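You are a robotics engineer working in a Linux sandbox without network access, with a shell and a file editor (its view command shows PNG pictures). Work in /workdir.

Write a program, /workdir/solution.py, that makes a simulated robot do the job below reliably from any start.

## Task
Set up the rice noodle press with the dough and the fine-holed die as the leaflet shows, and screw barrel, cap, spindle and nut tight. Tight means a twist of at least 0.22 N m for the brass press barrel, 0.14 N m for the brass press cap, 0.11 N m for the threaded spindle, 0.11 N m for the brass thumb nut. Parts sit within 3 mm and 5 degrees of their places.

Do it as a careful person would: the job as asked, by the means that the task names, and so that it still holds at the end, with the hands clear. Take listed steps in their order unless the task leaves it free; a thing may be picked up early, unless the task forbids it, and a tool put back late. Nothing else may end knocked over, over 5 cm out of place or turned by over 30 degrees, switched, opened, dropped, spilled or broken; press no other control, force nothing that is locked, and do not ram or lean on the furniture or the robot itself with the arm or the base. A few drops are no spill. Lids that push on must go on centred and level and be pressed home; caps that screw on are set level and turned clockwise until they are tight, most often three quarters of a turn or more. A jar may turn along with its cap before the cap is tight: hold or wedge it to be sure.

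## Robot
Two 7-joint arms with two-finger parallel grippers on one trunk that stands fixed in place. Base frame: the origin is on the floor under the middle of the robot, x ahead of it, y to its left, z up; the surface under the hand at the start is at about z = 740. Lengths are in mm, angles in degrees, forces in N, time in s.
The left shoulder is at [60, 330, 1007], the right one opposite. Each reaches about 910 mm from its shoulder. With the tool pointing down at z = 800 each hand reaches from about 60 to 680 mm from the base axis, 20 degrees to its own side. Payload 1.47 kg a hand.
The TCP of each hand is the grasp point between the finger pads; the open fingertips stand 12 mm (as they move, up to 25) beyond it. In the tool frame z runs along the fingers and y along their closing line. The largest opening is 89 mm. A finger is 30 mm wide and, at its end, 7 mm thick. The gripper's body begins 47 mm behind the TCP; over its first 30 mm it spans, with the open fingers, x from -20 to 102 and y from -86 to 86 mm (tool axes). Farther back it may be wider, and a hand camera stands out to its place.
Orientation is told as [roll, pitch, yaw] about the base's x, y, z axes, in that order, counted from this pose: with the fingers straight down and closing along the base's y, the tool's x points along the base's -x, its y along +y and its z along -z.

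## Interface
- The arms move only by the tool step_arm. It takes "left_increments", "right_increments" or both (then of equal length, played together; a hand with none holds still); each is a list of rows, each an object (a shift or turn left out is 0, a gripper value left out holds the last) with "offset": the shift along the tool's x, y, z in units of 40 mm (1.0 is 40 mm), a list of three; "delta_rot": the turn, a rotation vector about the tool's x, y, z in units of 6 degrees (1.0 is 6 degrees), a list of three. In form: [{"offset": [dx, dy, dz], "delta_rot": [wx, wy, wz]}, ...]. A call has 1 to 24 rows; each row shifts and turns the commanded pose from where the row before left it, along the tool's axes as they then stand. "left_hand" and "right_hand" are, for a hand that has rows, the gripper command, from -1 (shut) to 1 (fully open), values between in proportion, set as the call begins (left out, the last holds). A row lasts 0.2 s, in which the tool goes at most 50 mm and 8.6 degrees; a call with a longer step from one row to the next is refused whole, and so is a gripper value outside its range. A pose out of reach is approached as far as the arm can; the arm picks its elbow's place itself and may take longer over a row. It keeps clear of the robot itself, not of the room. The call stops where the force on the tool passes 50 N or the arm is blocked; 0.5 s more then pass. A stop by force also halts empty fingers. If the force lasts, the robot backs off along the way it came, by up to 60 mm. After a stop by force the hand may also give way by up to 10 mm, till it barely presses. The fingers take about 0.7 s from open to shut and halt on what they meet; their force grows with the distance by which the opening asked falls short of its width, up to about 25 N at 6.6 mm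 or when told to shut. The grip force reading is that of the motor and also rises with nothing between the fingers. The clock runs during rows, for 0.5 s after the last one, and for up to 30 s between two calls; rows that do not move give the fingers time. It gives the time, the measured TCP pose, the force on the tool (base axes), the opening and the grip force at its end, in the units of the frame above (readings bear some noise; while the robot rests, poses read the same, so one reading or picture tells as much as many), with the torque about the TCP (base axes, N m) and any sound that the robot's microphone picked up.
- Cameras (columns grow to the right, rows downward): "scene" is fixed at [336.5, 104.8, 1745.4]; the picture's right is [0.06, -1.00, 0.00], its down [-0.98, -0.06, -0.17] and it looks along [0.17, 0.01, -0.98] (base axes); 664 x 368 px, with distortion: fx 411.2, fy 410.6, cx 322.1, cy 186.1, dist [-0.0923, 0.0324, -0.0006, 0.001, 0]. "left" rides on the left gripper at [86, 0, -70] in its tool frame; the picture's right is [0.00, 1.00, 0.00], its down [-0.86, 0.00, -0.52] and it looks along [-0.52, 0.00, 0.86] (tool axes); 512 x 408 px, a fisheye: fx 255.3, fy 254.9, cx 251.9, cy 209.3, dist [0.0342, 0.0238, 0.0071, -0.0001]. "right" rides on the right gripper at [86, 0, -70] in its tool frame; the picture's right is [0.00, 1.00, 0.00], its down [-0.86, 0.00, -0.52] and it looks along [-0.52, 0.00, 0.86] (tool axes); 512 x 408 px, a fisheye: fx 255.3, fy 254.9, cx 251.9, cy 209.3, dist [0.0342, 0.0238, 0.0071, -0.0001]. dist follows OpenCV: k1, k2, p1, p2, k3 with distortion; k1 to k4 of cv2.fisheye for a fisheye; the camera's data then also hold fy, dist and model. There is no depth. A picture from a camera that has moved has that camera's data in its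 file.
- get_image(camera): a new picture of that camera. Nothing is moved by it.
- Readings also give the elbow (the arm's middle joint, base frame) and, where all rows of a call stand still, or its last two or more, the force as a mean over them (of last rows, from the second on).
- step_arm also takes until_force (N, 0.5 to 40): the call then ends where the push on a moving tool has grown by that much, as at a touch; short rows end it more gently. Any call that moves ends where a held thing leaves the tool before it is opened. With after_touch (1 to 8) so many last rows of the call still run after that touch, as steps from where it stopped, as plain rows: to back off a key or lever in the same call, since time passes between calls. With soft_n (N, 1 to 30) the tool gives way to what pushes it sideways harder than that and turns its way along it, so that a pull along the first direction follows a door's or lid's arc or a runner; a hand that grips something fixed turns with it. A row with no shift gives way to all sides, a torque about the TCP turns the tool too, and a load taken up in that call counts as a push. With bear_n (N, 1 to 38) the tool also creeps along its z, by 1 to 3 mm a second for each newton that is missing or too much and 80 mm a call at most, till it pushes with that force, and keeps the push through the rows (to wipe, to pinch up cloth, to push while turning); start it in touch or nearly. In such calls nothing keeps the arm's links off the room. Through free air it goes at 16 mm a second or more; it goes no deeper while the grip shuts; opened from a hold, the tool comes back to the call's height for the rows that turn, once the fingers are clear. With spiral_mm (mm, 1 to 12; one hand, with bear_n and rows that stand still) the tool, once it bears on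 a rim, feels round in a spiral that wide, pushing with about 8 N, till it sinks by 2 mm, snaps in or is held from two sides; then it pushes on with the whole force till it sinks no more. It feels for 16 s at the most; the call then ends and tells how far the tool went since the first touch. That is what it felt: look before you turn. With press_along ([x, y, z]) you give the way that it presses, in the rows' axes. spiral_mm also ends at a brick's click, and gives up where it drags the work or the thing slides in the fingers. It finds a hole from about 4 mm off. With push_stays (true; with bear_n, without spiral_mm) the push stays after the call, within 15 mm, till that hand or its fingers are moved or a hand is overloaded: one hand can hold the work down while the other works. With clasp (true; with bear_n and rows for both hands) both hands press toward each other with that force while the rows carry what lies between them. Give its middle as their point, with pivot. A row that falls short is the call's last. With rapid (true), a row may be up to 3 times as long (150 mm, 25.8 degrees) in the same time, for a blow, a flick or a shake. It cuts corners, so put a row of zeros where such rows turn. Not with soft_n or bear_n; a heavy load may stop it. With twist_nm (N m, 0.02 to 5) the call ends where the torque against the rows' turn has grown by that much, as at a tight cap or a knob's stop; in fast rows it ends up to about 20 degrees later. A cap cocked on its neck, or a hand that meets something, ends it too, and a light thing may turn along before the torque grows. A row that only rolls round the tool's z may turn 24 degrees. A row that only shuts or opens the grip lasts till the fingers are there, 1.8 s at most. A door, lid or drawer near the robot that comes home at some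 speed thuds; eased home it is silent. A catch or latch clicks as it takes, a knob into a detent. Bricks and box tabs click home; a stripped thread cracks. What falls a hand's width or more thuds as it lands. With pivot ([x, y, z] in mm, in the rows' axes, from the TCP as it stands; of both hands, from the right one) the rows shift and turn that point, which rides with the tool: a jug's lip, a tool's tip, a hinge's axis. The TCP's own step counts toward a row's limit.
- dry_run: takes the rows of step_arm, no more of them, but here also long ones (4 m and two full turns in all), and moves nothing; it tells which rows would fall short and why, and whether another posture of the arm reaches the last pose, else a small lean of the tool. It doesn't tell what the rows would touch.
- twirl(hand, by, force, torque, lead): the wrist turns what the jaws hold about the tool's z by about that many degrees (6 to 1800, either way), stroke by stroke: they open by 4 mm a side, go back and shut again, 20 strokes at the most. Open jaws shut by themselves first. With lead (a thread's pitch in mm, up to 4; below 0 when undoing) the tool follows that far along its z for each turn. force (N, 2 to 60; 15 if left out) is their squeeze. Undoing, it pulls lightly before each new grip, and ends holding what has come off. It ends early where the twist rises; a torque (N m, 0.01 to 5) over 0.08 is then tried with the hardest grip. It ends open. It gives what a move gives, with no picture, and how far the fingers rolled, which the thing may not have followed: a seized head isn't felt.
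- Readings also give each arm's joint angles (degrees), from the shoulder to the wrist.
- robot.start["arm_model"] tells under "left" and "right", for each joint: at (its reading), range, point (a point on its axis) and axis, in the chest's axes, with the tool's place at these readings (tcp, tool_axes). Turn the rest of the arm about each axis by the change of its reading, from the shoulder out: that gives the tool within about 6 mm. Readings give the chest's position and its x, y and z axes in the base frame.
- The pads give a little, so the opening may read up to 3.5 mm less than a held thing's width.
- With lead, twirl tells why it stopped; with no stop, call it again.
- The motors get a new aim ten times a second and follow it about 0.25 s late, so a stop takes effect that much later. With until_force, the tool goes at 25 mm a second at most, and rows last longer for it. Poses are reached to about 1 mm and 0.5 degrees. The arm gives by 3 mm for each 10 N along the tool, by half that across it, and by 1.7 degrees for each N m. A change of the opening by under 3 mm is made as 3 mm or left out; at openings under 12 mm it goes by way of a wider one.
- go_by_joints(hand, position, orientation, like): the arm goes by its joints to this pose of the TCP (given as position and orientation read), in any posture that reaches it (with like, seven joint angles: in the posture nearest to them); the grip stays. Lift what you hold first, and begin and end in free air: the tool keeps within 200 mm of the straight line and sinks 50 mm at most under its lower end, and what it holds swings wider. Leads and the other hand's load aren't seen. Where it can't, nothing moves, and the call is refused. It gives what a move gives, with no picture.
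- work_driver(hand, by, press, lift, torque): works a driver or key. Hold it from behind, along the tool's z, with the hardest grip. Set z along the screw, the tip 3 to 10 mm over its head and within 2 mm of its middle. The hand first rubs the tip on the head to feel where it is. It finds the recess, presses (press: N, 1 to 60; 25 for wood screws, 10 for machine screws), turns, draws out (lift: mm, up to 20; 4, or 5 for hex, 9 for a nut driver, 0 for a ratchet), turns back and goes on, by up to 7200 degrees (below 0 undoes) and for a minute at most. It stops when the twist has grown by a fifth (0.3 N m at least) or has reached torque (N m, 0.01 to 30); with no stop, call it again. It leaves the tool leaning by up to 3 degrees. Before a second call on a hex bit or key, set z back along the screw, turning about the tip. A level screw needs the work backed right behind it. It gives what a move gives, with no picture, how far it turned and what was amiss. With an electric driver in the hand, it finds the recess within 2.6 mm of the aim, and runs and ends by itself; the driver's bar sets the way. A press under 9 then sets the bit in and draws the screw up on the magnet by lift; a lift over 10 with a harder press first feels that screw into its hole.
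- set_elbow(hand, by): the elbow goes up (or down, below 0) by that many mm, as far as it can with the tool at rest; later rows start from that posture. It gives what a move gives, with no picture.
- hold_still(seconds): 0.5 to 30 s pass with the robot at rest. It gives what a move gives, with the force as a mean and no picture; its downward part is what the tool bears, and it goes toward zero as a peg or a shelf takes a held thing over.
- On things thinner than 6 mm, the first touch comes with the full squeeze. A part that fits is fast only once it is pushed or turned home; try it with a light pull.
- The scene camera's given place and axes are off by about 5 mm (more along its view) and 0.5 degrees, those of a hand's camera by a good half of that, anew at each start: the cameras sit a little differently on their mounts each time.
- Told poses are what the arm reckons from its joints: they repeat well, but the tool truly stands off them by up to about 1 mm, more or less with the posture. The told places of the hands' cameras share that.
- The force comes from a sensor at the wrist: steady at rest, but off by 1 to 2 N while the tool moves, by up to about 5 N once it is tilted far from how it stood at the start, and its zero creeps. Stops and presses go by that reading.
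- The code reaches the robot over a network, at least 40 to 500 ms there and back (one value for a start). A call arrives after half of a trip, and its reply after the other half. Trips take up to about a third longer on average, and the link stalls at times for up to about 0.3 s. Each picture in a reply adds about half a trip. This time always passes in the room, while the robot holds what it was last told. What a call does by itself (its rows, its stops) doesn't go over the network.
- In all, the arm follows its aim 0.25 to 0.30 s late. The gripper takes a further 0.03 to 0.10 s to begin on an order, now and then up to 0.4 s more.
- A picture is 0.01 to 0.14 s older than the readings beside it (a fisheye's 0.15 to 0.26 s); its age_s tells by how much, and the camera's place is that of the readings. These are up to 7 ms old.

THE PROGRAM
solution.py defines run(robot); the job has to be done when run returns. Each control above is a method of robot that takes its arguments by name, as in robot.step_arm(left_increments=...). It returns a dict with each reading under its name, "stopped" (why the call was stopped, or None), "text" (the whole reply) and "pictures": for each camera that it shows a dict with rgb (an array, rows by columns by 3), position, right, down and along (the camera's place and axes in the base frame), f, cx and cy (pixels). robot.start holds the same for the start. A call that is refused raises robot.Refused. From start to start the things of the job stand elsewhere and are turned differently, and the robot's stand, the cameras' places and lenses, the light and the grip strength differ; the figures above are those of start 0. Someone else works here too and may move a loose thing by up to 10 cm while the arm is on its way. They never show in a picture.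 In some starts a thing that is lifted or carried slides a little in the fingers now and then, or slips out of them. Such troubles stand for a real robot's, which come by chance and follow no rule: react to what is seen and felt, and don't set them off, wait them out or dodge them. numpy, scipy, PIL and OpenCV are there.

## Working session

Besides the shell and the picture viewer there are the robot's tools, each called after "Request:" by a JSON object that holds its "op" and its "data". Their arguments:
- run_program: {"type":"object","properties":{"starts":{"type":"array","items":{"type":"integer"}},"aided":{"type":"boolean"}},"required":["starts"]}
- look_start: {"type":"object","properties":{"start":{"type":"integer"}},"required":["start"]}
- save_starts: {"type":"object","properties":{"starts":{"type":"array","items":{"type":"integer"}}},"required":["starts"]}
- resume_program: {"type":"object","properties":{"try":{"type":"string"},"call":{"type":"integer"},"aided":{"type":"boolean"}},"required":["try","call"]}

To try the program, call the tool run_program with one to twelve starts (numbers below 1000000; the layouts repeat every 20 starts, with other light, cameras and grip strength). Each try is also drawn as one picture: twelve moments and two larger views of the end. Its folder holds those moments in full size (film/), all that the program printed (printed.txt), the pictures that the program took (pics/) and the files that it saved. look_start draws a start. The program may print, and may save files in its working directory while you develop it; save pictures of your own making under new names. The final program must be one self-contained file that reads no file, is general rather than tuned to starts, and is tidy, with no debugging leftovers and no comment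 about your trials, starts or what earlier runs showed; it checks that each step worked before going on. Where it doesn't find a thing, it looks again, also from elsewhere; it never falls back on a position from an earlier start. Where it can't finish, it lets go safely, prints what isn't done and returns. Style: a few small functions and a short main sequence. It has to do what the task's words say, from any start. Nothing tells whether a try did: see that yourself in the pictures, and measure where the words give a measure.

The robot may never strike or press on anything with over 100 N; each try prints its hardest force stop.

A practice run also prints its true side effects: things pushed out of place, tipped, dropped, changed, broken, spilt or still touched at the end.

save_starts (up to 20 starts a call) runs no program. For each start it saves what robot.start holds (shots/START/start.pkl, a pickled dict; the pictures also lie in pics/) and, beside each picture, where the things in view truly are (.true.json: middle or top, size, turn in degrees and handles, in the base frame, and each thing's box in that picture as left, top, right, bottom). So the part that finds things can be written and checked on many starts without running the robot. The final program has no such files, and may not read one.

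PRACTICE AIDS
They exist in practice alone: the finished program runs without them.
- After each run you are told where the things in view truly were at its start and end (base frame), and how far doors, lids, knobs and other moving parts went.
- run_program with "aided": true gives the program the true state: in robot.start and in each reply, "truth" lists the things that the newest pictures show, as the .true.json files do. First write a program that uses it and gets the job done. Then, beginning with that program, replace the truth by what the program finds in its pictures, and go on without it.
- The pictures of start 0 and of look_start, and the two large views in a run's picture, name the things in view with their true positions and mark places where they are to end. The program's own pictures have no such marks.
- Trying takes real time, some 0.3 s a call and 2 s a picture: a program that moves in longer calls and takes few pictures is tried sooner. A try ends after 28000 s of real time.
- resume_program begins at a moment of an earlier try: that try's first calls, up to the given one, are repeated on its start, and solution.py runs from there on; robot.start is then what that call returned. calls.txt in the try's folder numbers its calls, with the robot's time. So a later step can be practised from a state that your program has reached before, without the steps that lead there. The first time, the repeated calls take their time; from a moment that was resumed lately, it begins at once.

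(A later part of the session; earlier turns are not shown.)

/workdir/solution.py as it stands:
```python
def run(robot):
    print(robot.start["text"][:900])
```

Request:
{"op": "resume_program", "data": {"try": "039_start136", "call": 197}}

```text
start 136: the program ran to its end; ended at 311 s after 0 calls; force stops 0; side effects: press barrel is still touched; picture: runs/043_start136/film.png
truly, at the start (base frame, mm): three-legged press stand middle [500.0, 21.0, 787.0], turned -94.0 degrees; fine-holed die middle [342.0, 70.0, 763.0], turned 92.0 degrees; rice dough roll middle [502.0, 186.0, 771.0], turned 85.0 degrees; steel piston middle [642.0, -55.0, 755.0], turned -134.0 degrees; press crank middle [414.0, -126.0, 765.0], turned 77.0 degrees; brass press barrel middle [625.0, 194.0, 785.0], turned 26.0 degrees; brass press cap middle [485.0, -105.0, 757.0], turned 90.0 degrees; threaded spindle middle [347.0, -91.0, 796.0], turned 92.0 degrees; brass thumb nut middle [627.0, 36.0, 747.0], turned -15.0 degrees; tiffin fork middle [406.0, 318.0, 811.0], turned -90.0 degrees; tiffin spoon middle [342.0, 318.0, 811.0], turned -90.0 degrees; small steel saucer middle [502.0, 186.0, 745.0], turned 85.0 degrees; wooden cutlery block middle [374.0, 320.0, 758.0], turned -90.0 degrees; tiffin carrier lid middle [524.0, 310.0, 754.0], turned 90.0 degrees; star die middle [340.0, 152.0, 763.0], turned 92.0 degrees; sauce cup middle [434.0, 422.0, 755.0], turned 90.0 degrees
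truly, at the end (base frame, mm): three-legged press stand middle [543.0, 7.0, 787.0], turned -106.0 degrees; fine-holed die middle [344.0, 98.0, 763.0], turned 84.0 degrees; rice dough roll middle [502.0, 186.0, 771.0], turned 85.0 degrees; steel piston middle [642.0, -55.0, 755.0], turned -134.0 degrees; press crank middle [414.0, -126.0, 765.0], turned 77.0 degrees; brass press barrel middle [626.0, 195.0, 950.0], turned 26.0 degrees; brass press cap middle [485.0, -105.0, 757.0], turned 90.0 degrees; threaded spindle middle [352.0, -63.0, 796.0], turned 91.0 degrees; brass thumb nut middle [571.0, -89.0, 747.0], turned 165.0 degrees; leaflet middle [795.0, 116.0, 873.0], turned -93.0 degrees; small steel saucer middle [502.0, 186.0, 745.0], turned 85.0 degrees; folded blue t-shirt middle [389.0, -387.0, 771.0], turned -89.0 degrees; tiffin carrier lid middle [524.0, 310.0, 754.0], turned 90.0 degrees; folded blue t-shirt middle [399.0, -383.0, 750.0], turned -91.0 degrees; tiffin fork middle [406.0, 318.0, 811.0], turned -90.0 degrees; divided tin middle [579.0, 455.0, 768.0], turned 110.0 degrees
time: 310.8
left_position: [625.4, 195.3, 976.6]
left_orientation: [0.1, 0.1, 30.2]
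left_contact_force: [-0.7, 0.2, -3.0]
left_ft_torque: [-0.04, -0.11, -0.03]
left_grip_width: 52.1
left_gripper_force: 22.3
left_joint angles: [-14.3, 25.2, 35.2, 86.7, -14.9, 72.9, -127.1]
left_elbow: [226.0, 340.9, 1254.3]
right_position: [395.2, -448.0, 1033.3]
right_orientation: [-0.1, 0.3, -80.0]
right_contact_force: [0.2, 0.0, -0.4]
right_ft_torque: [-0.01, 0.04, 0.0]
right_grip_width: 88.3
right_gripper_force: 0.1
right_joint angles: [-10.5, -24.1, -7.5, 129.2, -3.0, 75.0, -116.5]
right_elbow: [-11.9, -323.9, 1296.0]
left joints allow a turn about the tool's z of: [70.0, -310.0]
chest position: [-0.0, 0.1, 1007.0]
chest axes: [[1.0, 0.0, 0.0], [0.0, 1.0, 0.0], [0.0, 0.0, 1.0]]
```

```bash
cd /workdir; cp dev/main_039.py solution.py; cmp solution.py runs/039_start147/solution.py && echo restored
```

```text
restored
```

Request:
{"op": "run_program", "data": {"starts": [152,153,154,155,156,157,158,159,160,161,163,169]}}

```text
start 152: the program ran to its end; ended at 778 s after 470 calls; force stops 0; side effects: none; picture: runs/044_start152/film.png
truly, at the start (base frame, mm): three-legged press stand middle [572.0, 11.0, 787.0], turned -91.0 degrees; fine-holed die middle [345.0, 102.0, 763.0], turned 90.0 degrees; rice dough roll middle [480.0, 156.0, 771.0], turned 74.0 degrees; steel piston middle [599.0, -132.0, 755.0], turned 77.0 degrees; press crank middle [419.0, -144.0, 765.0], turned -14.0 degrees; brass press barrel middle [579.0, 144.0, 785.0], turned -102.0 degrees; brass press cap middle [524.0, -132.0, 757.0], turned 96.0 degrees; threaded spindle middle [344.0, -59.0, 796.0], turned 90.0 degrees; brass thumb nut middle [417.0, -58.0, 747.0], turned 142.0 degrees; wide-holed die middle [345.0, 20.0, 763.0], turned 90.0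 degrees; star die middle [346.0, 184.0, 763.0], turned 90.0 degrees; wooden die board middle [345.0, 66.0, 758.0], turned -90.0 degrees; tiffin fork middle [406.0, 318.0, 811.0], turned -90.0 degrees; tiffin spoon middle [342.0, 318.0, 811.0], turned -90.0 degrees; small steel saucer middle [480.0, 156.0, 745.0], turned 74.0 degrees; folded blue t-shirt middle [389.0, -387.0, 771.0], turned -89.0 degrees
truly, at the end (base frame, mm): three-legged press stand middle [572.0, 10.0, 787.0], turned -91.0 degrees; fine-holed die middle [568.0, 11.0, 821.0], turned 83.0 degrees; rice dough roll middle [566.0, 10.0, 850.0], turned 67.0 degrees; steel piston middle [567.0, 11.0, 893.0], turned 71.0 degrees; press crank middle [588.0, -17.0, 1009.0], turned -54.0 degrees; brass press barrel middle [568.0, 10.0, 868.0], turned 45.0 degrees; brass press cap middle [568.0, 10.0, 918.0], turned -132.0 degrees; threaded spindle middle [568.0, 10.0, 957.0], turned 129.0 degrees; brass thumb nut middle [568.0, 10.0, 1002.0], turned -58.0 degrees; tiffin fork middle [406.0, 318.0, 811.0], turned -90.0 degrees; tiffin spoon middle [342.0, 318.0, 811.0], turned -90.0 degrees; folded blue t-shirt middle [389.0, -387.0, 771.0], turned -89.0 degrees; sauce cup middle [434.0, 422.0, 755.0], turned 90.0 degrees; stew cup middle [434.0, 508.0, 755.0], turned 90.0 degrees; folded blue t-shirt middle [399.0, -382.0, 750.0], turned -91.0 degrees; teal cup lid middle [349.0, 422.0, 746.0], turned 90.0 degrees

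start 153: the program ran to its end; ended at 985 s after 614 calls; force stops 0; side effects: none; picture: runs/044_start153/film.png
truly, at the start (base frame, mm): three-legged press stand middle [545.0, -81.0, 787.0], turned -85.0 degrees; fine-holed die middle [330.0, 20.0, 763.0], turned 93.0 degrees; rice dough roll middle [434.0, 83.0, 771.0], turned 97.0 degrees; steel piston middle [612.0, -233.0, 755.0], turned 91.0 degrees; press crank middle [408.0, -60.0, 765.0], turned 84.0 degrees; brass press barrel middle [568.0, 62.0, 785.0], turned -27.0 degrees; brass press cap middle [511.0, -226.0, 757.0], turned -127.0 degrees; threaded spindle middle [339.0, -140.0, 796.0], turned 93.0 degrees; brass thumb nut middle [625.0, 181.0, 747.0], turned -138.0 degrees; tiffin fork middle [406.0, 218.0, 811.0], turned -90.0 degrees; tiffin spoon middle [342.0, 218.0, 811.0], turned -90.0 degrees; wooden cutlery block middle [374.0, 220.0, 758.0], turned -90.0 degrees; star die middle [326.0, 102.0, 763.0], turned 93.0 degrees; small steel saucer middle [434.0, 83.0, 745.0], turned 97.0 degrees; tiffin carrier lid middle [524.0, 210.0, 754.0], turned 90.0 degrees; sauce cup middle [434.0, 322.0, 755.0], turned 90.0 degrees
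truly, at the end (base frame, mm): three-legged press stand middle [544.0, -81.0, 787.0], turned -86.0 degrees; press crank middle [572.0, -93.0, 1009.0], turned -22.0 degrees; brass press barrel middle [540.0, -81.0, 868.0], turned 110.0 degrees; brass press cap middle [540.0, -81.0, 918.0], turned 102.0 degrees; threaded spindle middle [540.0, -81.0, 957.0], turned 161.0 degrees; brass thumb nut middle [540.0, -81.0, 1002.0], turned 144.0 degrees; folded blue t-shirt middle [389.0, -487.0, 771.0], turned -89.0 degrees; stew cup middle [434.0, 408.0, 755.0], turned 90.0 degrees; tiffin carrier frame middle [529.0, 525.0, 838.0], turned -90.0 degrees; carrier handle middle [394.0, 525.0, 764.0], turned -90.0 degrees; folded blue t-shirt middle [399.0, -482.0, 750.0], turned -91.0 degrees; teal cup lid middle [349.0, 408.0, 746.0], turned 90.0 degrees; tiffin fork middle [406.0, 218.0, 811.0], turned -90.0 degrees; sauce cup middle [434.0, 322.0, 755.0], turned 90.0 degrees; tiffin spoon middle [342.0, 218.0, 811.0], turned -90.0 degrees; teal cup lid middle [349.0, 322.0, 746.0], turned 90.0 degrees

start 154: the program ran to its end; ended at 1005 s after 511 calls; force stops 0; side effects: none; picture: runs/044_start154/film.png
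truly, at the start (base frame, mm): three-legged press stand middle [628.0, 29.0, 787.0], turned -92.0 degrees; fine-holed die middle [391.0, 81.0, 763.0], turned 89.0 degrees; rice dough roll middle [503.0, 188.0, 771.0], turned 88.0 degrees; steel piston middle [709.0, -141.0, 755.0], turned 4.0 degrees; press crank middle [475.0, -107.0, 765.0], turned -89.0 degrees; brass press barrel middle [476.0, 81.0, 785.0], turned 5.0 degrees; brass press cap middle [612.0, -117.0, 757.0], turned 71.0 degrees; threaded spindle middle [390.0, -80.0, 796.0], turned 89.0 degrees; brass thumb nut middle [400.0, -156.0, 747.0], turned 6.0 degrees; tiffin spoon middle [392.0, 318.0, 811.0], turned -90.0 degrees; wide-holed die middle [391.0, -1.0, 763.0], turned 89.0 degrees; tiffin fork middle [456.0, 318.0, 811.0], turned -90.0 degrees; star die middle [392.0, 163.0, 763.0], turned 89.0 degrees; folded blue t-shirt middle [439.0, -387.0, 771.0], turned -89.0 degrees; wooden die board middle [391.0, 45.0, 758.0], turned -91.0 degrees; folded blue t-shirt middle [449.0, -382.0, 750.0], turned -91.0 degrees
truly, at the end (base frame, mm): three-legged press stand middle [628.0, 29.0, 787.0], turned -92.0 degrees; press crank middle [639.0, 59.0, 1009.0], turned 61.0 degrees; brass press barrel middle [623.0, 29.0, 868.0], turned 136.0 degrees; brass press cap middle [623.0, 29.0, 918.0], turned -52.0 degrees; threaded spindle middle [623.0, 29.0, 957.0], turned -116.0 degrees; brass thumb nut middle [623.0, 29.0, 1002.0], turned -180.0 degrees; tiffin spoon middle [392.0, 318.0, 811.0], turned -90.0 degrees; tiffin fork middle [456.0, 318.0, 811.0], turned -90.0 degrees; folded blue t-shirt middle [439.0, -387.0, 771.0], turned -89.0 degrees; teal cup lid middle [399.0, 422.0, 746.0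], turned 90.0 degrees; sauce cup middle [484.0, 422.0, 755.0], turned 90.0 degrees; teal cup lid middle [399.0, 508.0, 746.0], turned 90.0 degrees; folded blue t-shirt middle [449.0, -382.0, 750.0], turned -91.0 degrees; stew cup middle [484.0, 508.0, 755.0], turned 90.0 degrees; wooden cutlery block middle [424.0, 320.0, 758.0], turned -90.0 degrees; carrier handle middle [444.0, 625.0, 764.0], turned -90.0 degrees

start 155: the program ran to its end; ended at 772 s after 445 calls; force stops 0; side effects: none; picture: runs/044_start155/film.png
truly, at the start (base frame, mm): three-legged press stand middle [606.0, -24.0, 787.0], turned -86.0 degrees; fine-holed die middle [381.0, -21.0, 763.0], turned 84.0 degrees; rice dough roll middle [492.0, 138.0, 771.0], turned 87.0 degrees; steel piston middle [686.0, -177.0, 755.0], turned 58.0 degrees; press crank middle [469.0, -128.0, 765.0], turned -104.0 degrees; brass press barrel middle [614.0, 151.0, 785.0], turned 101.0 degrees; brass press cap middle [561.0, -165.0, 757.0], turned 73.0 degrees; threaded spindle middle [365.0, -181.0, 796.0], turned 84.0 degrees; brass thumb nut middle [681.0, 124.0, 747.0], turned 40.0 degrees; wide-holed die middle [373.0, -103.0, 763.0], turned 84.0 degrees; tiffin spoon middle [392.0, 268.0, 811.0], turned -90.0 degrees; tiffin fork middle [456.0, 268.0, 811.0], turned -90.0 degrees; wooden die board middle [377.0, -57.0, 758.0], turned -96.0 degrees; star die middle [389.0, 60.0, 763.0], turned 84.0 degrees; small steel saucer middle [492.0, 138.0, 745.0], turned 87.0 degrees; wooden cutlery block middle [424.0, 270.0, 758.0], turned -90.0 degrees
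truly, at the end (base frame, mm): three-legged press stand middle [606.0, -24.0, 787.0], turned -86.0 degrees; press crank middle [609.0, -58.0, 1009.0], turned -78.0 degrees; brass press barrel middle [602.0, -24.0, 868.0], turned -156.0 degrees; brass press cap middle [602.0, -24.0, 918.0], turned -57.0 degrees; threaded spindle middle [602.0, -24.0, 957.0], turned -75.0 degrees; brass thumb nut middle [602.0, -25.0, 1002.0], turned -63.0 degrees; folded blue t-shirt middle [439.0, -437.0, 771.0], turned -89.0 degrees; tiffin spoon middle [392.0, 268.0, 811.0], turned -90.0 degrees; tiffin fork middle [456.0, 268.0, 811.0], turned -90.0 degrees; teal cup lid middle [399.0, 458.0, 746.0], turned 90.0 degrees; folded blue t-shirt middle [449.0, -432.0, 750.0], turned -91.0 degrees; stew cup middle [484.0, 458.0, 755.0], turned 90.0 degrees; teal cup lid middle [399.0, 372.0, 746.0], turned 90.0 degrees; sauce cup middle [484.0, 372.0, 755.0], turned 90.0 degrees; carrier handle middle [444.0, 575.0, 764.0], turned -90.0 degrees; tiffin carrier frame middle [579.0, 575.0, 838.0], turned -90.0 degrees

start 156: the program ran to its end; ended at 954 s after 553 calls; force stops 0; side effects: none; picture: runs/044_start156/film.png
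truly, at the start (base frame, mm): three-legged press stand middle [500.0, 21.0, 787.0], turned -94.0 degrees; fine-holed die middle [342.0, 70.0, 763.0], turned 92.0 degrees; rice dough roll middle [502.0, 186.0, 771.0], turned 85.0 degrees; steel piston middle [642.0, -55.0, 755.0], turned -134.0 degrees; press crank middle [414.0, -126.0, 765.0], turned 77.0 degrees; brass press barrel middle [625.0, 195.0, 785.0], turned 26.0 degrees; brass press cap middle [485.0, -104.0, 757.0], turned 90.0 degrees; threaded spindle middle [347.0, -91.0, 796.0], turned 92.0 degrees; brass thumb nut middle [627.0, 36.0, 747.0], turned -15.0 degrees; star die middle [340.0, 152.0, 763.0], turned 92.0 degrees; tiffin spoon middle [342.0, 318.0, 811.0], turned -90.0 degrees; tiffin fork middle [406.0, 318.0, 811.0], turned -90.0 degrees; wide-holed die middle [344.0, -12.0, 763.0], turned 92.0 degrees; wooden die board middle [343.0, 34.0, 758.0], turned -88.0 degrees; small steel saucer middle [502.0, 186.0, 745.0], turned 85.0 degrees; wooden cutlery block middle [374.0, 320.0, 758.0], turned -90.0 degrees
truly, at the end (base frame, mm): three-legged press stand middle [498.0, 20.0, 787.0], turned -96.0 degrees; press crank middle [470.0, 46.0, 1009.0], turned 132.0 degrees; brass press barrel middle [493.0, 21.0, 868.0], turned -104.0 degrees; brass press cap middle [493.0, 21.0, 918.0], turned -44.0 degrees; threaded spindle middle [493.0, 21.0, 957.0], turned -135.0 degrees; brass thumb nut middle [493.0, 21.0, 1002.0], turned -142.0 degrees; tiffin fork middle [406.0, 318.0, 811.0], turned -90.0 degrees; tiffin spoon middle [342.0, 318.0, 811.0], turned -90.0 degrees; folded blue t-shirt middle [389.0, -387.0, 771.0], turned -89.0 degrees; sauce cup middle [434.0, 422.0, 755.0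], turned 90.0 degrees; stew cup middle [434.0, 508.0, 755.0], turned 90.0 degrees; teal cup lid middle [349.0, 422.0, 746.0], turned 90.0 degrees; folded blue t-shirt middle [399.0, -382.0, 750.0], turned -91.0 degrees; teal cup lid middle [349.0, 508.0, 746.0], turned 90.0 degrees; wooden cutlery block middle [374.0, 320.0, 758.0], turned -90.0 degrees; tiffin carrier frame middle [529.0, 625.0, 838.0], turned -90.0 degrees

start 157: the program ran to its end; ended at 773 s after 462 calls; force stops 0; side effects: none; picture: runs/044_start157/film.png
truly, at the start (base frame, mm): three-legged press stand middle [602.0, -8.0, 787.0], turned 5.0 degrees; fine-holed die middle [369.0, 77.0, 763.0], turned 87.0 degrees; rice dough roll middle [476.0, 143.0, 771.0], turned 87.0 degrees; steel piston middle [456.0, -64.0, 755.0], turned -75.0 degrees; press crank middle [523.0, -155.0, 765.0], turned -148.0 degrees; brass press barrel middle [622.0, 143.0, 785.0], turned -36.0 degrees; brass press cap middle [680.0, -163.0, 757.0], turned -19.0 degrees; threaded spindle middle [362.0, -84.0, 796.0], turned 87.0 degrees; brass thumb nut middle [379.0, 224.0, 747.0], turned -85.0 degrees; tiffin fork middle [456.0, 318.0, 811.0], turned -90.0 degrees; tiffin spoon middle [392.0, 318.0, 811.0], turned -90.0 degrees; star die middle [373.0, 158.0, 763.0], turned 87.0 degrees; small steel saucer middle [476.0, 143.0, 745.0], turned 87.0 degrees; wide-holed die middle [365.0, -5.0, 763.0], turned 87.0 degrees; wooden die board middle [368.0, 41.0, 758.0], turned -93.0 degrees; wooden cutlery block middle [424.0, 320.0, 758.0], turned -90.0 degrees
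truly, at the end (base frame, mm): three-legged press stand middle [602.0, -8.0, 787.0], turned 5.0 degrees; press crank middle [625.0, -38.0, 1009.0], turned -49.0 degrees; brass press barrel middle [603.0, -13.0, 868.0], turned 97.0 degrees; brass press cap middle [603.0, -13.0, 918.0], turned -133.0 degrees; threaded spindle middle [603.0, -13.0, 957.0], turned -136.0 degrees; brass thumb nut middle [603.0, -13.0, 1002.0], turned -25.0 degrees; tiffin spoon middle [392.0, 318.0, 811.0], turned -90.0 degrees; tiffin fork middle [456.0, 318.0, 811.0], turned -90.0 degrees; folded blue t-shirt middle [439.0, -387.0, 771.0], turned -89.0 degrees; teal cup lid middle [399.0, 422.0, 746.0], turned 90.0 degrees; sauce cup middle [484.0, 422.0, 755.0], turned 90.0 degrees; teal cup lid middle [399.0, 508.0, 746.0], turned 90.0 degrees; stew cup middle [484.0, 508.0, 755.0], turned 90.0 degrees; folded blue t-shirt middle [449.0, -383.0, 750.0], turned -91.0 degrees; wooden cutlery block middle [424.0, 320.0, 758.0], turned -90.0 degrees; carrier handle middle [444.0, 625.0, 764.0], turned -90.0 degrees

start 158: the program ran to its end; ended at 778 s after 450 calls; force stops 0; side effects: none; picture: runs/044_start158/film.png
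truly, at the start (base frame, mm): three-legged press stand middle [566.0, 84.0, 787.0], turned -97.0 degrees; fine-holed die middle [341.0, 133.0, 763.0], turned 90.0 degrees; rice dough roll middle [459.0, 230.0, 771.0], turned 90.0 degrees; steel piston middle [420.0, 95.0, 755.0], turned 13.0 degrees; press crank middle [340.0, -146.0, 765.0], turned 48.0 degrees; brass press barrel middle [615.0, 239.0, 785.0], turned 21.0 degrees; brass press cap middle [531.0, -80.0, 757.0], turned 91.0 degrees; threaded spindle middle [342.0, -28.0, 796.0], turned 90.0 degrees; brass thumb nut middle [278.0, -59.0, 747.0], turned 163.0 degrees; tiffin fork middle [406.0, 368.0, 811.0], turned -90.0 degrees; star die middle [341.0, 215.0, 763.0], turned 90.0 degrees; tiffin spoon middle [342.0, 368.0, 811.0], turned -90.0 degrees; small steel saucer middle [459.0, 230.0, 745.0], turned 90.0 degrees; wide-holed die middle [342.0, 51.0, 763.0], turned 90.0 degrees; wooden die board middle [342.0, 97.0, 758.0], turned -90.0 degrees; wooden cutlery block middle [374.0, 370.0, 758.0], turned -90.0 degrees
truly, at the end (base frame, mm): three-legged press stand middle [565.0, 84.0, 787.0], turned -98.0 degrees; press crank middle [591.0, 101.0, 1009.0], turned 28.0 degrees; brass press barrel middle [561.0, 85.0, 868.0], turned 105.0 degrees; brass press cap middle [561.0, 85.0, 918.0], turned -137.0 degrees; threaded spindle middle [561.0, 85.0, 957.0], turned -149.0 degrees; brass thumb nut middle [561.0, 85.0, 1002.0], turned 138.0 degrees; tiffin fork middle [406.0, 368.0, 811.0], turned -90.0 degrees; tiffin spoon middle [342.0, 368.0, 811.0], turned -90.0 degrees; sauce cup middle [434.0, 472.0, 755.0], turned 90.0 degrees; folded blue t-shirt middle [389.0, -337.0, 771.0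], turned -89.0 degrees; wooden cutlery block middle [374.0, 370.0, 758.0], turned -90.0 degrees; teal cup lid middle [349.0, 472.0, 746.0], turned 90.0 degrees; stew cup middle [434.0, 558.0, 755.0], turned 90.0 degrees; folded blue t-shirt middle [399.0, -332.0, 750.0], turned -91.0 degrees; teal cup lid middle [349.0, 558.0, 746.0], turned 90.0 degrees; tiffin carrier lid middle [524.0, 360.0, 754.0], turned 90.0 degrees

start 159: the program ran to its end; ended at 788 s after 465 calls; force stops 0; side effects: none; picture: runs/044_start159/film.png
truly, at the start (base frame, mm): three-legged press stand middle [626.0, -25.0, 787.0], turned 172.0 degrees; fine-holed die middle [400.0, 10.0, 763.0], turned 85.0 degrees; rice dough roll middle [519.0, 133.0, 771.0], turned 95.0 degrees; steel piston middle [760.0, -188.0, 755.0], turned -149.0 degrees; press crank middle [501.0, -122.0, 765.0], turned 97.0 degrees; brass press barrel middle [666.0, 140.0, 785.0], turned 155.0 degrees; brass press cap middle [576.0, -163.0, 757.0], turned 96.0 degrees; threaded spindle middle [386.0, -151.0, 796.0], turned 85.0 degrees; brass thumb nut middle [438.0, 175.0, 747.0], turned -41.0 degrees; tiffin spoon middle [392.0, 268.0, 811.0], turned -90.0 degrees; tiffin fork middle [456.0, 268.0, 811.0], turned -90.0 degrees; wide-holed die middle [393.0, -72.0, 763.0], turned 85.0 degrees; star die middle [408.0, 91.0, 763.0], turned 85.0 degrees; wooden die board middle [397.0, -26.0, 758.0], turned -95.0 degrees; wooden cutlery block middle [424.0, 270.0, 758.0], turned -90.0 degrees; folded blue t-shirt middle [439.0, -437.0, 771.0], turned -89.0 degrees
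truly, at the end (base frame, mm): three-legged press stand middle [626.0, -25.0, 787.0], turned 172.0 degrees; press crank middle [645.0, -50.0, 1009.0], turned -58.0 degrees; brass press barrel middle [627.0, -21.0, 868.0], turned 45.0 degrees; brass press cap middle [627.0, -21.0, 918.0], turned 1.0 degrees; threaded spindle middle [627.0, -21.0, 957.0], turned -145.0 degrees; brass thumb nut middle [627.0, -21.0, 1002.0], turned 177.0 degrees; folded blue t-shirt middle [439.0, -437.0, 771.0], turned -89.0 degrees; tiffin spoon middle [392.0, 268.0, 811.0], turned -90.0 degrees; tiffin fork middle [456.0, 268.0, 811.0], turned -90.0 degrees; teal cup lid middle [399.0, 458.0, 746.0], turned 90.0 degrees; folded blue t-shirt middle [449.0, -432.0, 750.0], turned -91.0 degrees; stew cup middle [484.0, 458.0, 755.0], turned 90.0 degrees; teal cup lid middle [399.0, 372.0, 746.0], turned 90.0 degrees; sauce cup middle [484.0, 372.0, 755.0], turned 90.0 degrees; carrier handle middle [444.0, 575.0, 764.0], turned -90.0 degrees; tiffin carrier frame middle [579.0, 575.0, 838.0], turned -90.0 degrees

start 160: the program ran to its end; ended at 965 s after 498 calls; force stops 0; side effects: none; picture: runs/044_start160/film.png
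truly, at the start (base frame, mm): three-legged press stand middle [625.0, 89.0, 787.0], turned -87.0 degrees; fine-holed die middle [380.0, 205.0, 763.0], turned 85.0 degrees; rice dough roll middle [480.0, 137.0, 771.0], turned 93.0 degrees; steel piston middle [672.0, -47.0, 755.0], turned -137.0 degrees; press crank middle [490.0, 27.0, 765.0], turned -97.0 degrees; brass press barrel middle [625.0, 240.0, 785.0], turned 24.0 degrees; brass press cap middle [562.0, -47.0, 757.0], turned -11.0 degrees; threaded spindle middle [366.0, 45.0, 796.0], turned 85.0 degrees; brass thumb nut middle [449.0, -106.0, 747.0], turned 103.0 degrees; tiffin spoon middle [392.0, 368.0, 811.0], turned -90.0 degrees; tiffin fork middle [456.0, 368.0, 811.0], turned -90.0 degrees; star die middle [386.0, 287.0, 763.0], turned 85.0 degrees; folded blue t-shirt middle [439.0, -337.0, 771.0], turned -89.0 degrees; wide-holed die middle [373.0, 123.0, 763.0], turned 85.0 degrees; wooden die board middle [376.0, 169.0, 758.0], turned -95.0 degrees; folded blue t-shirt middle [449.0, -332.0, 750.0], turned -91.0 degrees
truly, at the end (base frame, mm): three-legged press stand middle [625.0, 89.0, 787.0], turned -87.0 degrees; press crank middle [653.0, 101.0, 1010.0], turned 20.0 degrees; brass press barrel middle [621.0, 89.0, 868.0], turned 111.0 degrees; brass press cap middle [621.0, 89.0, 918.0], turned -178.0 degrees; brass thumb nut middle [621.0, 89.0, 1002.0], turned -88.0 degrees; tiffin spoon middle [392.0, 368.0, 811.0], turned -90.0 degrees; tiffin fork middle [456.0, 368.0, 811.0], turned -90.0 degrees; folded blue t-shirt middle [439.0, -337.0, 771.0], turned -89.0 degrees; teal cup lid middle [399.0, 472.0, 746.0], turned 90.0 degrees; wooden cutlery block middle [424.0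, 370.0, 758.0], turned -90.0 degrees; sauce cup middle [484.0, 472.0, 755.0], turned 90.0 degrees; teal cup lid middle [399.0, 558.0, 746.0], turned 90.0 degrees; stew cup middle [484.0, 558.0, 755.0], turned 90.0 degrees; folded blue t-shirt middle [449.0, -332.0, 750.0], turned -91.0 degrees; star die middle [386.0, 287.0, 763.0], turned 85.0 degrees; tiffin carrier lid middle [574.0, 360.0, 754.0], turned 90.0 degrees

start 161: the program ran to its end; ended at 894 s after 465 calls; force stops 0; side effects: none; picture: runs/044_start161/film.png
truly, at the start (base frame, mm): three-legged press stand middle [530.0, 16.0, 787.0], turned -90.0 degrees; fine-holed die middle [327.0, 115.0, 763.0], turned 95.0 degrees; rice dough roll middle [474.0, 167.0, 771.0], turned 112.0 degrees; steel piston middle [665.0, -63.0, 755.0], turned 158.0 degrees; press crank middle [447.0, -124.0, 765.0], turned 89.0 degrees; brass press barrel middle [609.0, 198.0, 785.0], turned 23.0 degrees; brass press cap middle [544.0, -125.0, 757.0], turned 15.0 degrees; threaded spindle middle [340.0, -45.0, 796.0], turned 95.0 degrees; brass thumb nut middle [683.0, 96.0, 747.0], turned 32.0 degrees; tiffin spoon middle [342.0, 318.0, 811.0], turned -90.0 degrees; tiffin fork middle [406.0, 318.0, 811.0], turned -90.0 degrees; star die middle [320.0, 197.0, 763.0], turned 95.0 degrees; wide-holed die middle [334.0, 33.0, 763.0], turned 95.0 degrees; wooden die board middle [330.0, 79.0, 758.0], turned -85.0 degrees; folded blue t-shirt middle [389.0, -387.0, 771.0], turned -89.0 degrees; small steel saucer middle [474.0, 167.0, 745.0], turned 112.0 degrees
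truly, at the end (base frame, mm): three-legged press stand middle [530.0, 16.0, 787.0], turned -90.0 degrees; press crank middle [555.0, -2.0, 1009.0], turned -33.0 degrees; brass press barrel middle [526.0, 16.0, 868.0], turned 146.0 degrees; brass press cap middle [526.0, 16.0, 918.0], turned -100.0 degrees; threaded spindle middle [526.0, 16.0, 957.0], turned 151.0 degrees; brass thumb nut middle [526.0, 16.0, 1002.0], turned -83.0 degrees; tiffin fork middle [406.0, 318.0, 811.0], turned -90.0 degrees; tiffin spoon middle [342.0, 318.0, 811.0], turned -90.0 degrees; folded blue t-shirt middle [389.0, -387.0, 771.0], turned -89.0 degrees; sauce cup middle [434.0, 422.0, 755.0], turned 90.0 degrees; stew cup middle [434.0, 508.0, 755.0], turned 90.0 degrees; folded blue t-shirt middle [399.0, -382.0, 750.0], turned -91.0 degrees; teal cup lid middle [349.0, 422.0, 746.0], turned 90.0 degrees; teal cup lid middle [349.0, 508.0, 746.0], turned 90.0 degrees; wooden cutlery block middle [374.0, 320.0, 758.0], turned -90.0 degrees; tiffin carrier frame middle [529.0, 625.0, 838.0], turned -90.0 degrees

start 163: the program ran to its end; ended at 697 s after 445 calls; force stops 0; side effects: none; picture: runs/044_start163/film.png
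truly, at the start (base frame, mm): three-legged press stand middle [538.0, 37.0, 787.0], turned -83.0 degrees; fine-holed die middle [386.0, 72.0, 763.0], turned 92.0 degrees; rice dough roll middle [560.0, 191.0, 771.0], turned 93.0 degrees; steel piston middle [634.0, -100.0, 755.0], turned -119.0 degrees; press crank middle [399.0, -196.0, 765.0], turned 129.0 degrees; brass press barrel middle [668.0, 189.0, 785.0], turned -149.0 degrees; brass press cap middle [531.0, -104.0, 757.0], turned 152.0 degrees; threaded spindle middle [391.0, -89.0, 796.0], turned 92.0 degrees; brass thumb nut middle [470.0, 209.0, 747.0], turned 32.0 degrees; tiffin spoon middle [392.0, 318.0, 811.0], turned -90.0 degrees; star die middle [384.0, 154.0, 763.0], turned 92.0 degrees; tiffin fork middle [456.0, 318.0, 811.0], turned -90.0 degrees; wide-holed die middle [389.0, -10.0, 763.0], turned 92.0 degrees; wooden die board middle [387.0, 36.0, 758.0], turned -88.0 degrees; wooden cutlery block middle [424.0, 320.0, 758.0], turned -90.0 degrees; small steel saucer middle [560.0, 191.0, 745.0], turned 93.0 degrees
truly, at the end (base frame, mm): three-legged press stand middle [537.0, 37.0, 787.0], turned -84.0 degrees; press crank middle [561.0, 17.0, 1009.0], turned -34.0 degrees; brass press barrel middle [532.0, 36.0, 868.0], turned -92.0 degrees; brass press cap middle [532.0, 36.0, 918.0], turned 42.0 degrees; threaded spindle middle [532.0, 36.0, 957.0], turned -121.0 degrees; brass thumb nut middle [532.0, 36.0, 1002.0], turned 155.0 degrees; tiffin spoon middle [392.0, 318.0, 811.0], turned -90.0 degrees; tiffin fork middle [456.0, 318.0, 811.0], turned -90.0 degrees; folded blue t-shirt middle [439.0, -387.0, 771.0], turned -89.0 degrees; teal cup lid middle [399.0, 422.0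, 746.0], turned 90.0 degrees; sauce cup middle [484.0, 422.0, 755.0], turned 90.0 degrees; teal cup lid middle [399.0, 508.0, 746.0], turned 90.0 degrees; folded blue t-shirt middle [449.0, -382.0, 750.0], turned -91.0 degrees; stew cup middle [484.0, 508.0, 755.0], turned 90.0 degrees; wooden cutlery block middle [424.0, 320.0, 758.0], turned -90.0 degrees; carrier handle middle [444.0, 625.0, 764.0], turned -90.0 degrees

start 169: the program ran to its end; ended at 909 s after 476 calls; force stops 0; side effects: none; picture: runs/044_start169/film.png
truly, at the start (base frame, mm): three-legged press stand middle [548.0, 30.0, 787.0], turned 76.0 degrees; fine-holed die middle [327.0, 47.0, 763.0], turned 95.0 degrees; rice dough roll middle [468.0, 190.0, 771.0], turned 94.0 degrees; steel piston middle [570.0, -130.0, 755.0], turned -103.0 degrees; press crank middle [409.0, -14.0, 765.0], turned 99.0 degrees; brass press barrel middle [636.0, 239.0, 785.0], turned -96.0 degrees; brass press cap middle [478.0, -122.0, 757.0], turned -37.0 degrees; threaded spindle middle [341.0, -113.0, 796.0], turned 95.0 degrees; brass thumb nut middle [345.0, 244.0, 747.0], turned -18.0 degrees; tiffin fork middle [406.0, 318.0, 811.0], turned -90.0 degrees; tiffin spoon middle [342.0, 318.0, 811.0], turned -90.0 degrees; wide-holed die middle [334.0, -34.0, 763.0], turned 95.0 degrees; wooden cutlery block middle [374.0, 320.0, 758.0], turned -90.0 degrees; wooden die board middle [330.0, 12.0, 758.0], turned -85.0 degrees; star die middle [319.0, 129.0, 763.0], turned 95.0 degrees; small steel saucer middle [468.0, 190.0, 745.0], turned 94.0 degrees
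truly, at the end (base frame, mm): three-legged press stand middle [548.0, 30.0, 787.0], turned 76.0 degrees; press crank middle [575.0, 3.0, 1009.0], turned -50.0 degrees; brass press barrel middle [552.0, 29.0, 868.0], turned 73.0 degrees; brass press cap middle [552.0, 29.0, 918.0], turned 75.0 degrees; threaded spindle middle [552.0, 29.0, 957.0], turned 133.0 degrees; brass thumb nut middle [552.0, 29.0, 1002.0], turned 168.0 degrees; tiffin fork middle [406.0, 318.0, 811.0], turned -90.0 degrees; tiffin spoon middle [342.0, 318.0, 811.0], turned -90.0 degrees; folded blue t-shirt middle [389.0, -387.0, 771.0], turned -89.0 degrees; sauce cup middle [434.0, 422.0, 755.0], turned 90.0 degrees; stew cup middle [434.0, 508.0, 755.0], turned 90.0 degrees; folded blue t-shirt middle [399.0, -383.0, 750.0], turned -91.0 degrees; teal cup lid middle [349.0, 422.0, 746.0], turned 90.0 degrees; teal cup lid middle [349.0, 508.0, 746.0], turned 90.0 degrees; wooden cutlery block middle [374.0, 320.0, 758.0], turned -90.0 degrees; tiffin carrier frame middle [529.0, 625.0, 838.0], turned -90.0 degrees
```

```bash
cd /workdir; for d in runs/044_start*; do echo "$d: pics $(ls $d/pics/*.png | wc -l) printed: [$(cat $d/printed.txt)]"; done
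cat > tmp/p3.py <<'E'
import sys,glob,cv2,numpy as np
ims=[]
for a in sys.argv[3:]:
    s,lo,hi=a.split(',')
    F=sorted(glob.glob(f'runs/{sys.argv[2]}_start{s}/pics/*.png'))
    for i in range(int(lo),min(int(hi),len(F))):
        im=cv2.resize(cv2.imread(F[i])[:380,56:456],(150,142),interpolation=cv2.INTER_AREA); cv2.putText(im,f'{s} #{i}',(2,12),0,.42,(255,255,0),1); ims.append(im)
    while len(ims)%12: ims.append(ims[0]*0)
cv2.imwrite(sys.argv[1],np.vstack([np.hstack(ims[i:i+12]) for i in range(0,len(ims),12)]))
E
python tmp/p3.py tmp/b1.png 044 153,21,200 154,21,200; python tmp/p3.py tmp/b2.png 044 156,21,200 160,21,200 169,21,200
```

```text
runs/044_start152: pics 53 printed: []
runs/044_start153: pics 89 printed: []
runs/044_start154: pics 66 printed: []
runs/044_start155: pics 53 printed: []
runs/044_start156: pics 73 printed: []
runs/044_start157: pics 53 printed: []
runs/044_start158: pics 53 printed: []
runs/044_start159: pics 53 printed: []
runs/044_start160: pics 61 printed: []
runs/044_start161: pics 56 printed: []
runs/044_start163: pics 55 printed: []
runs/044_start169: pics 55 printed: []
```

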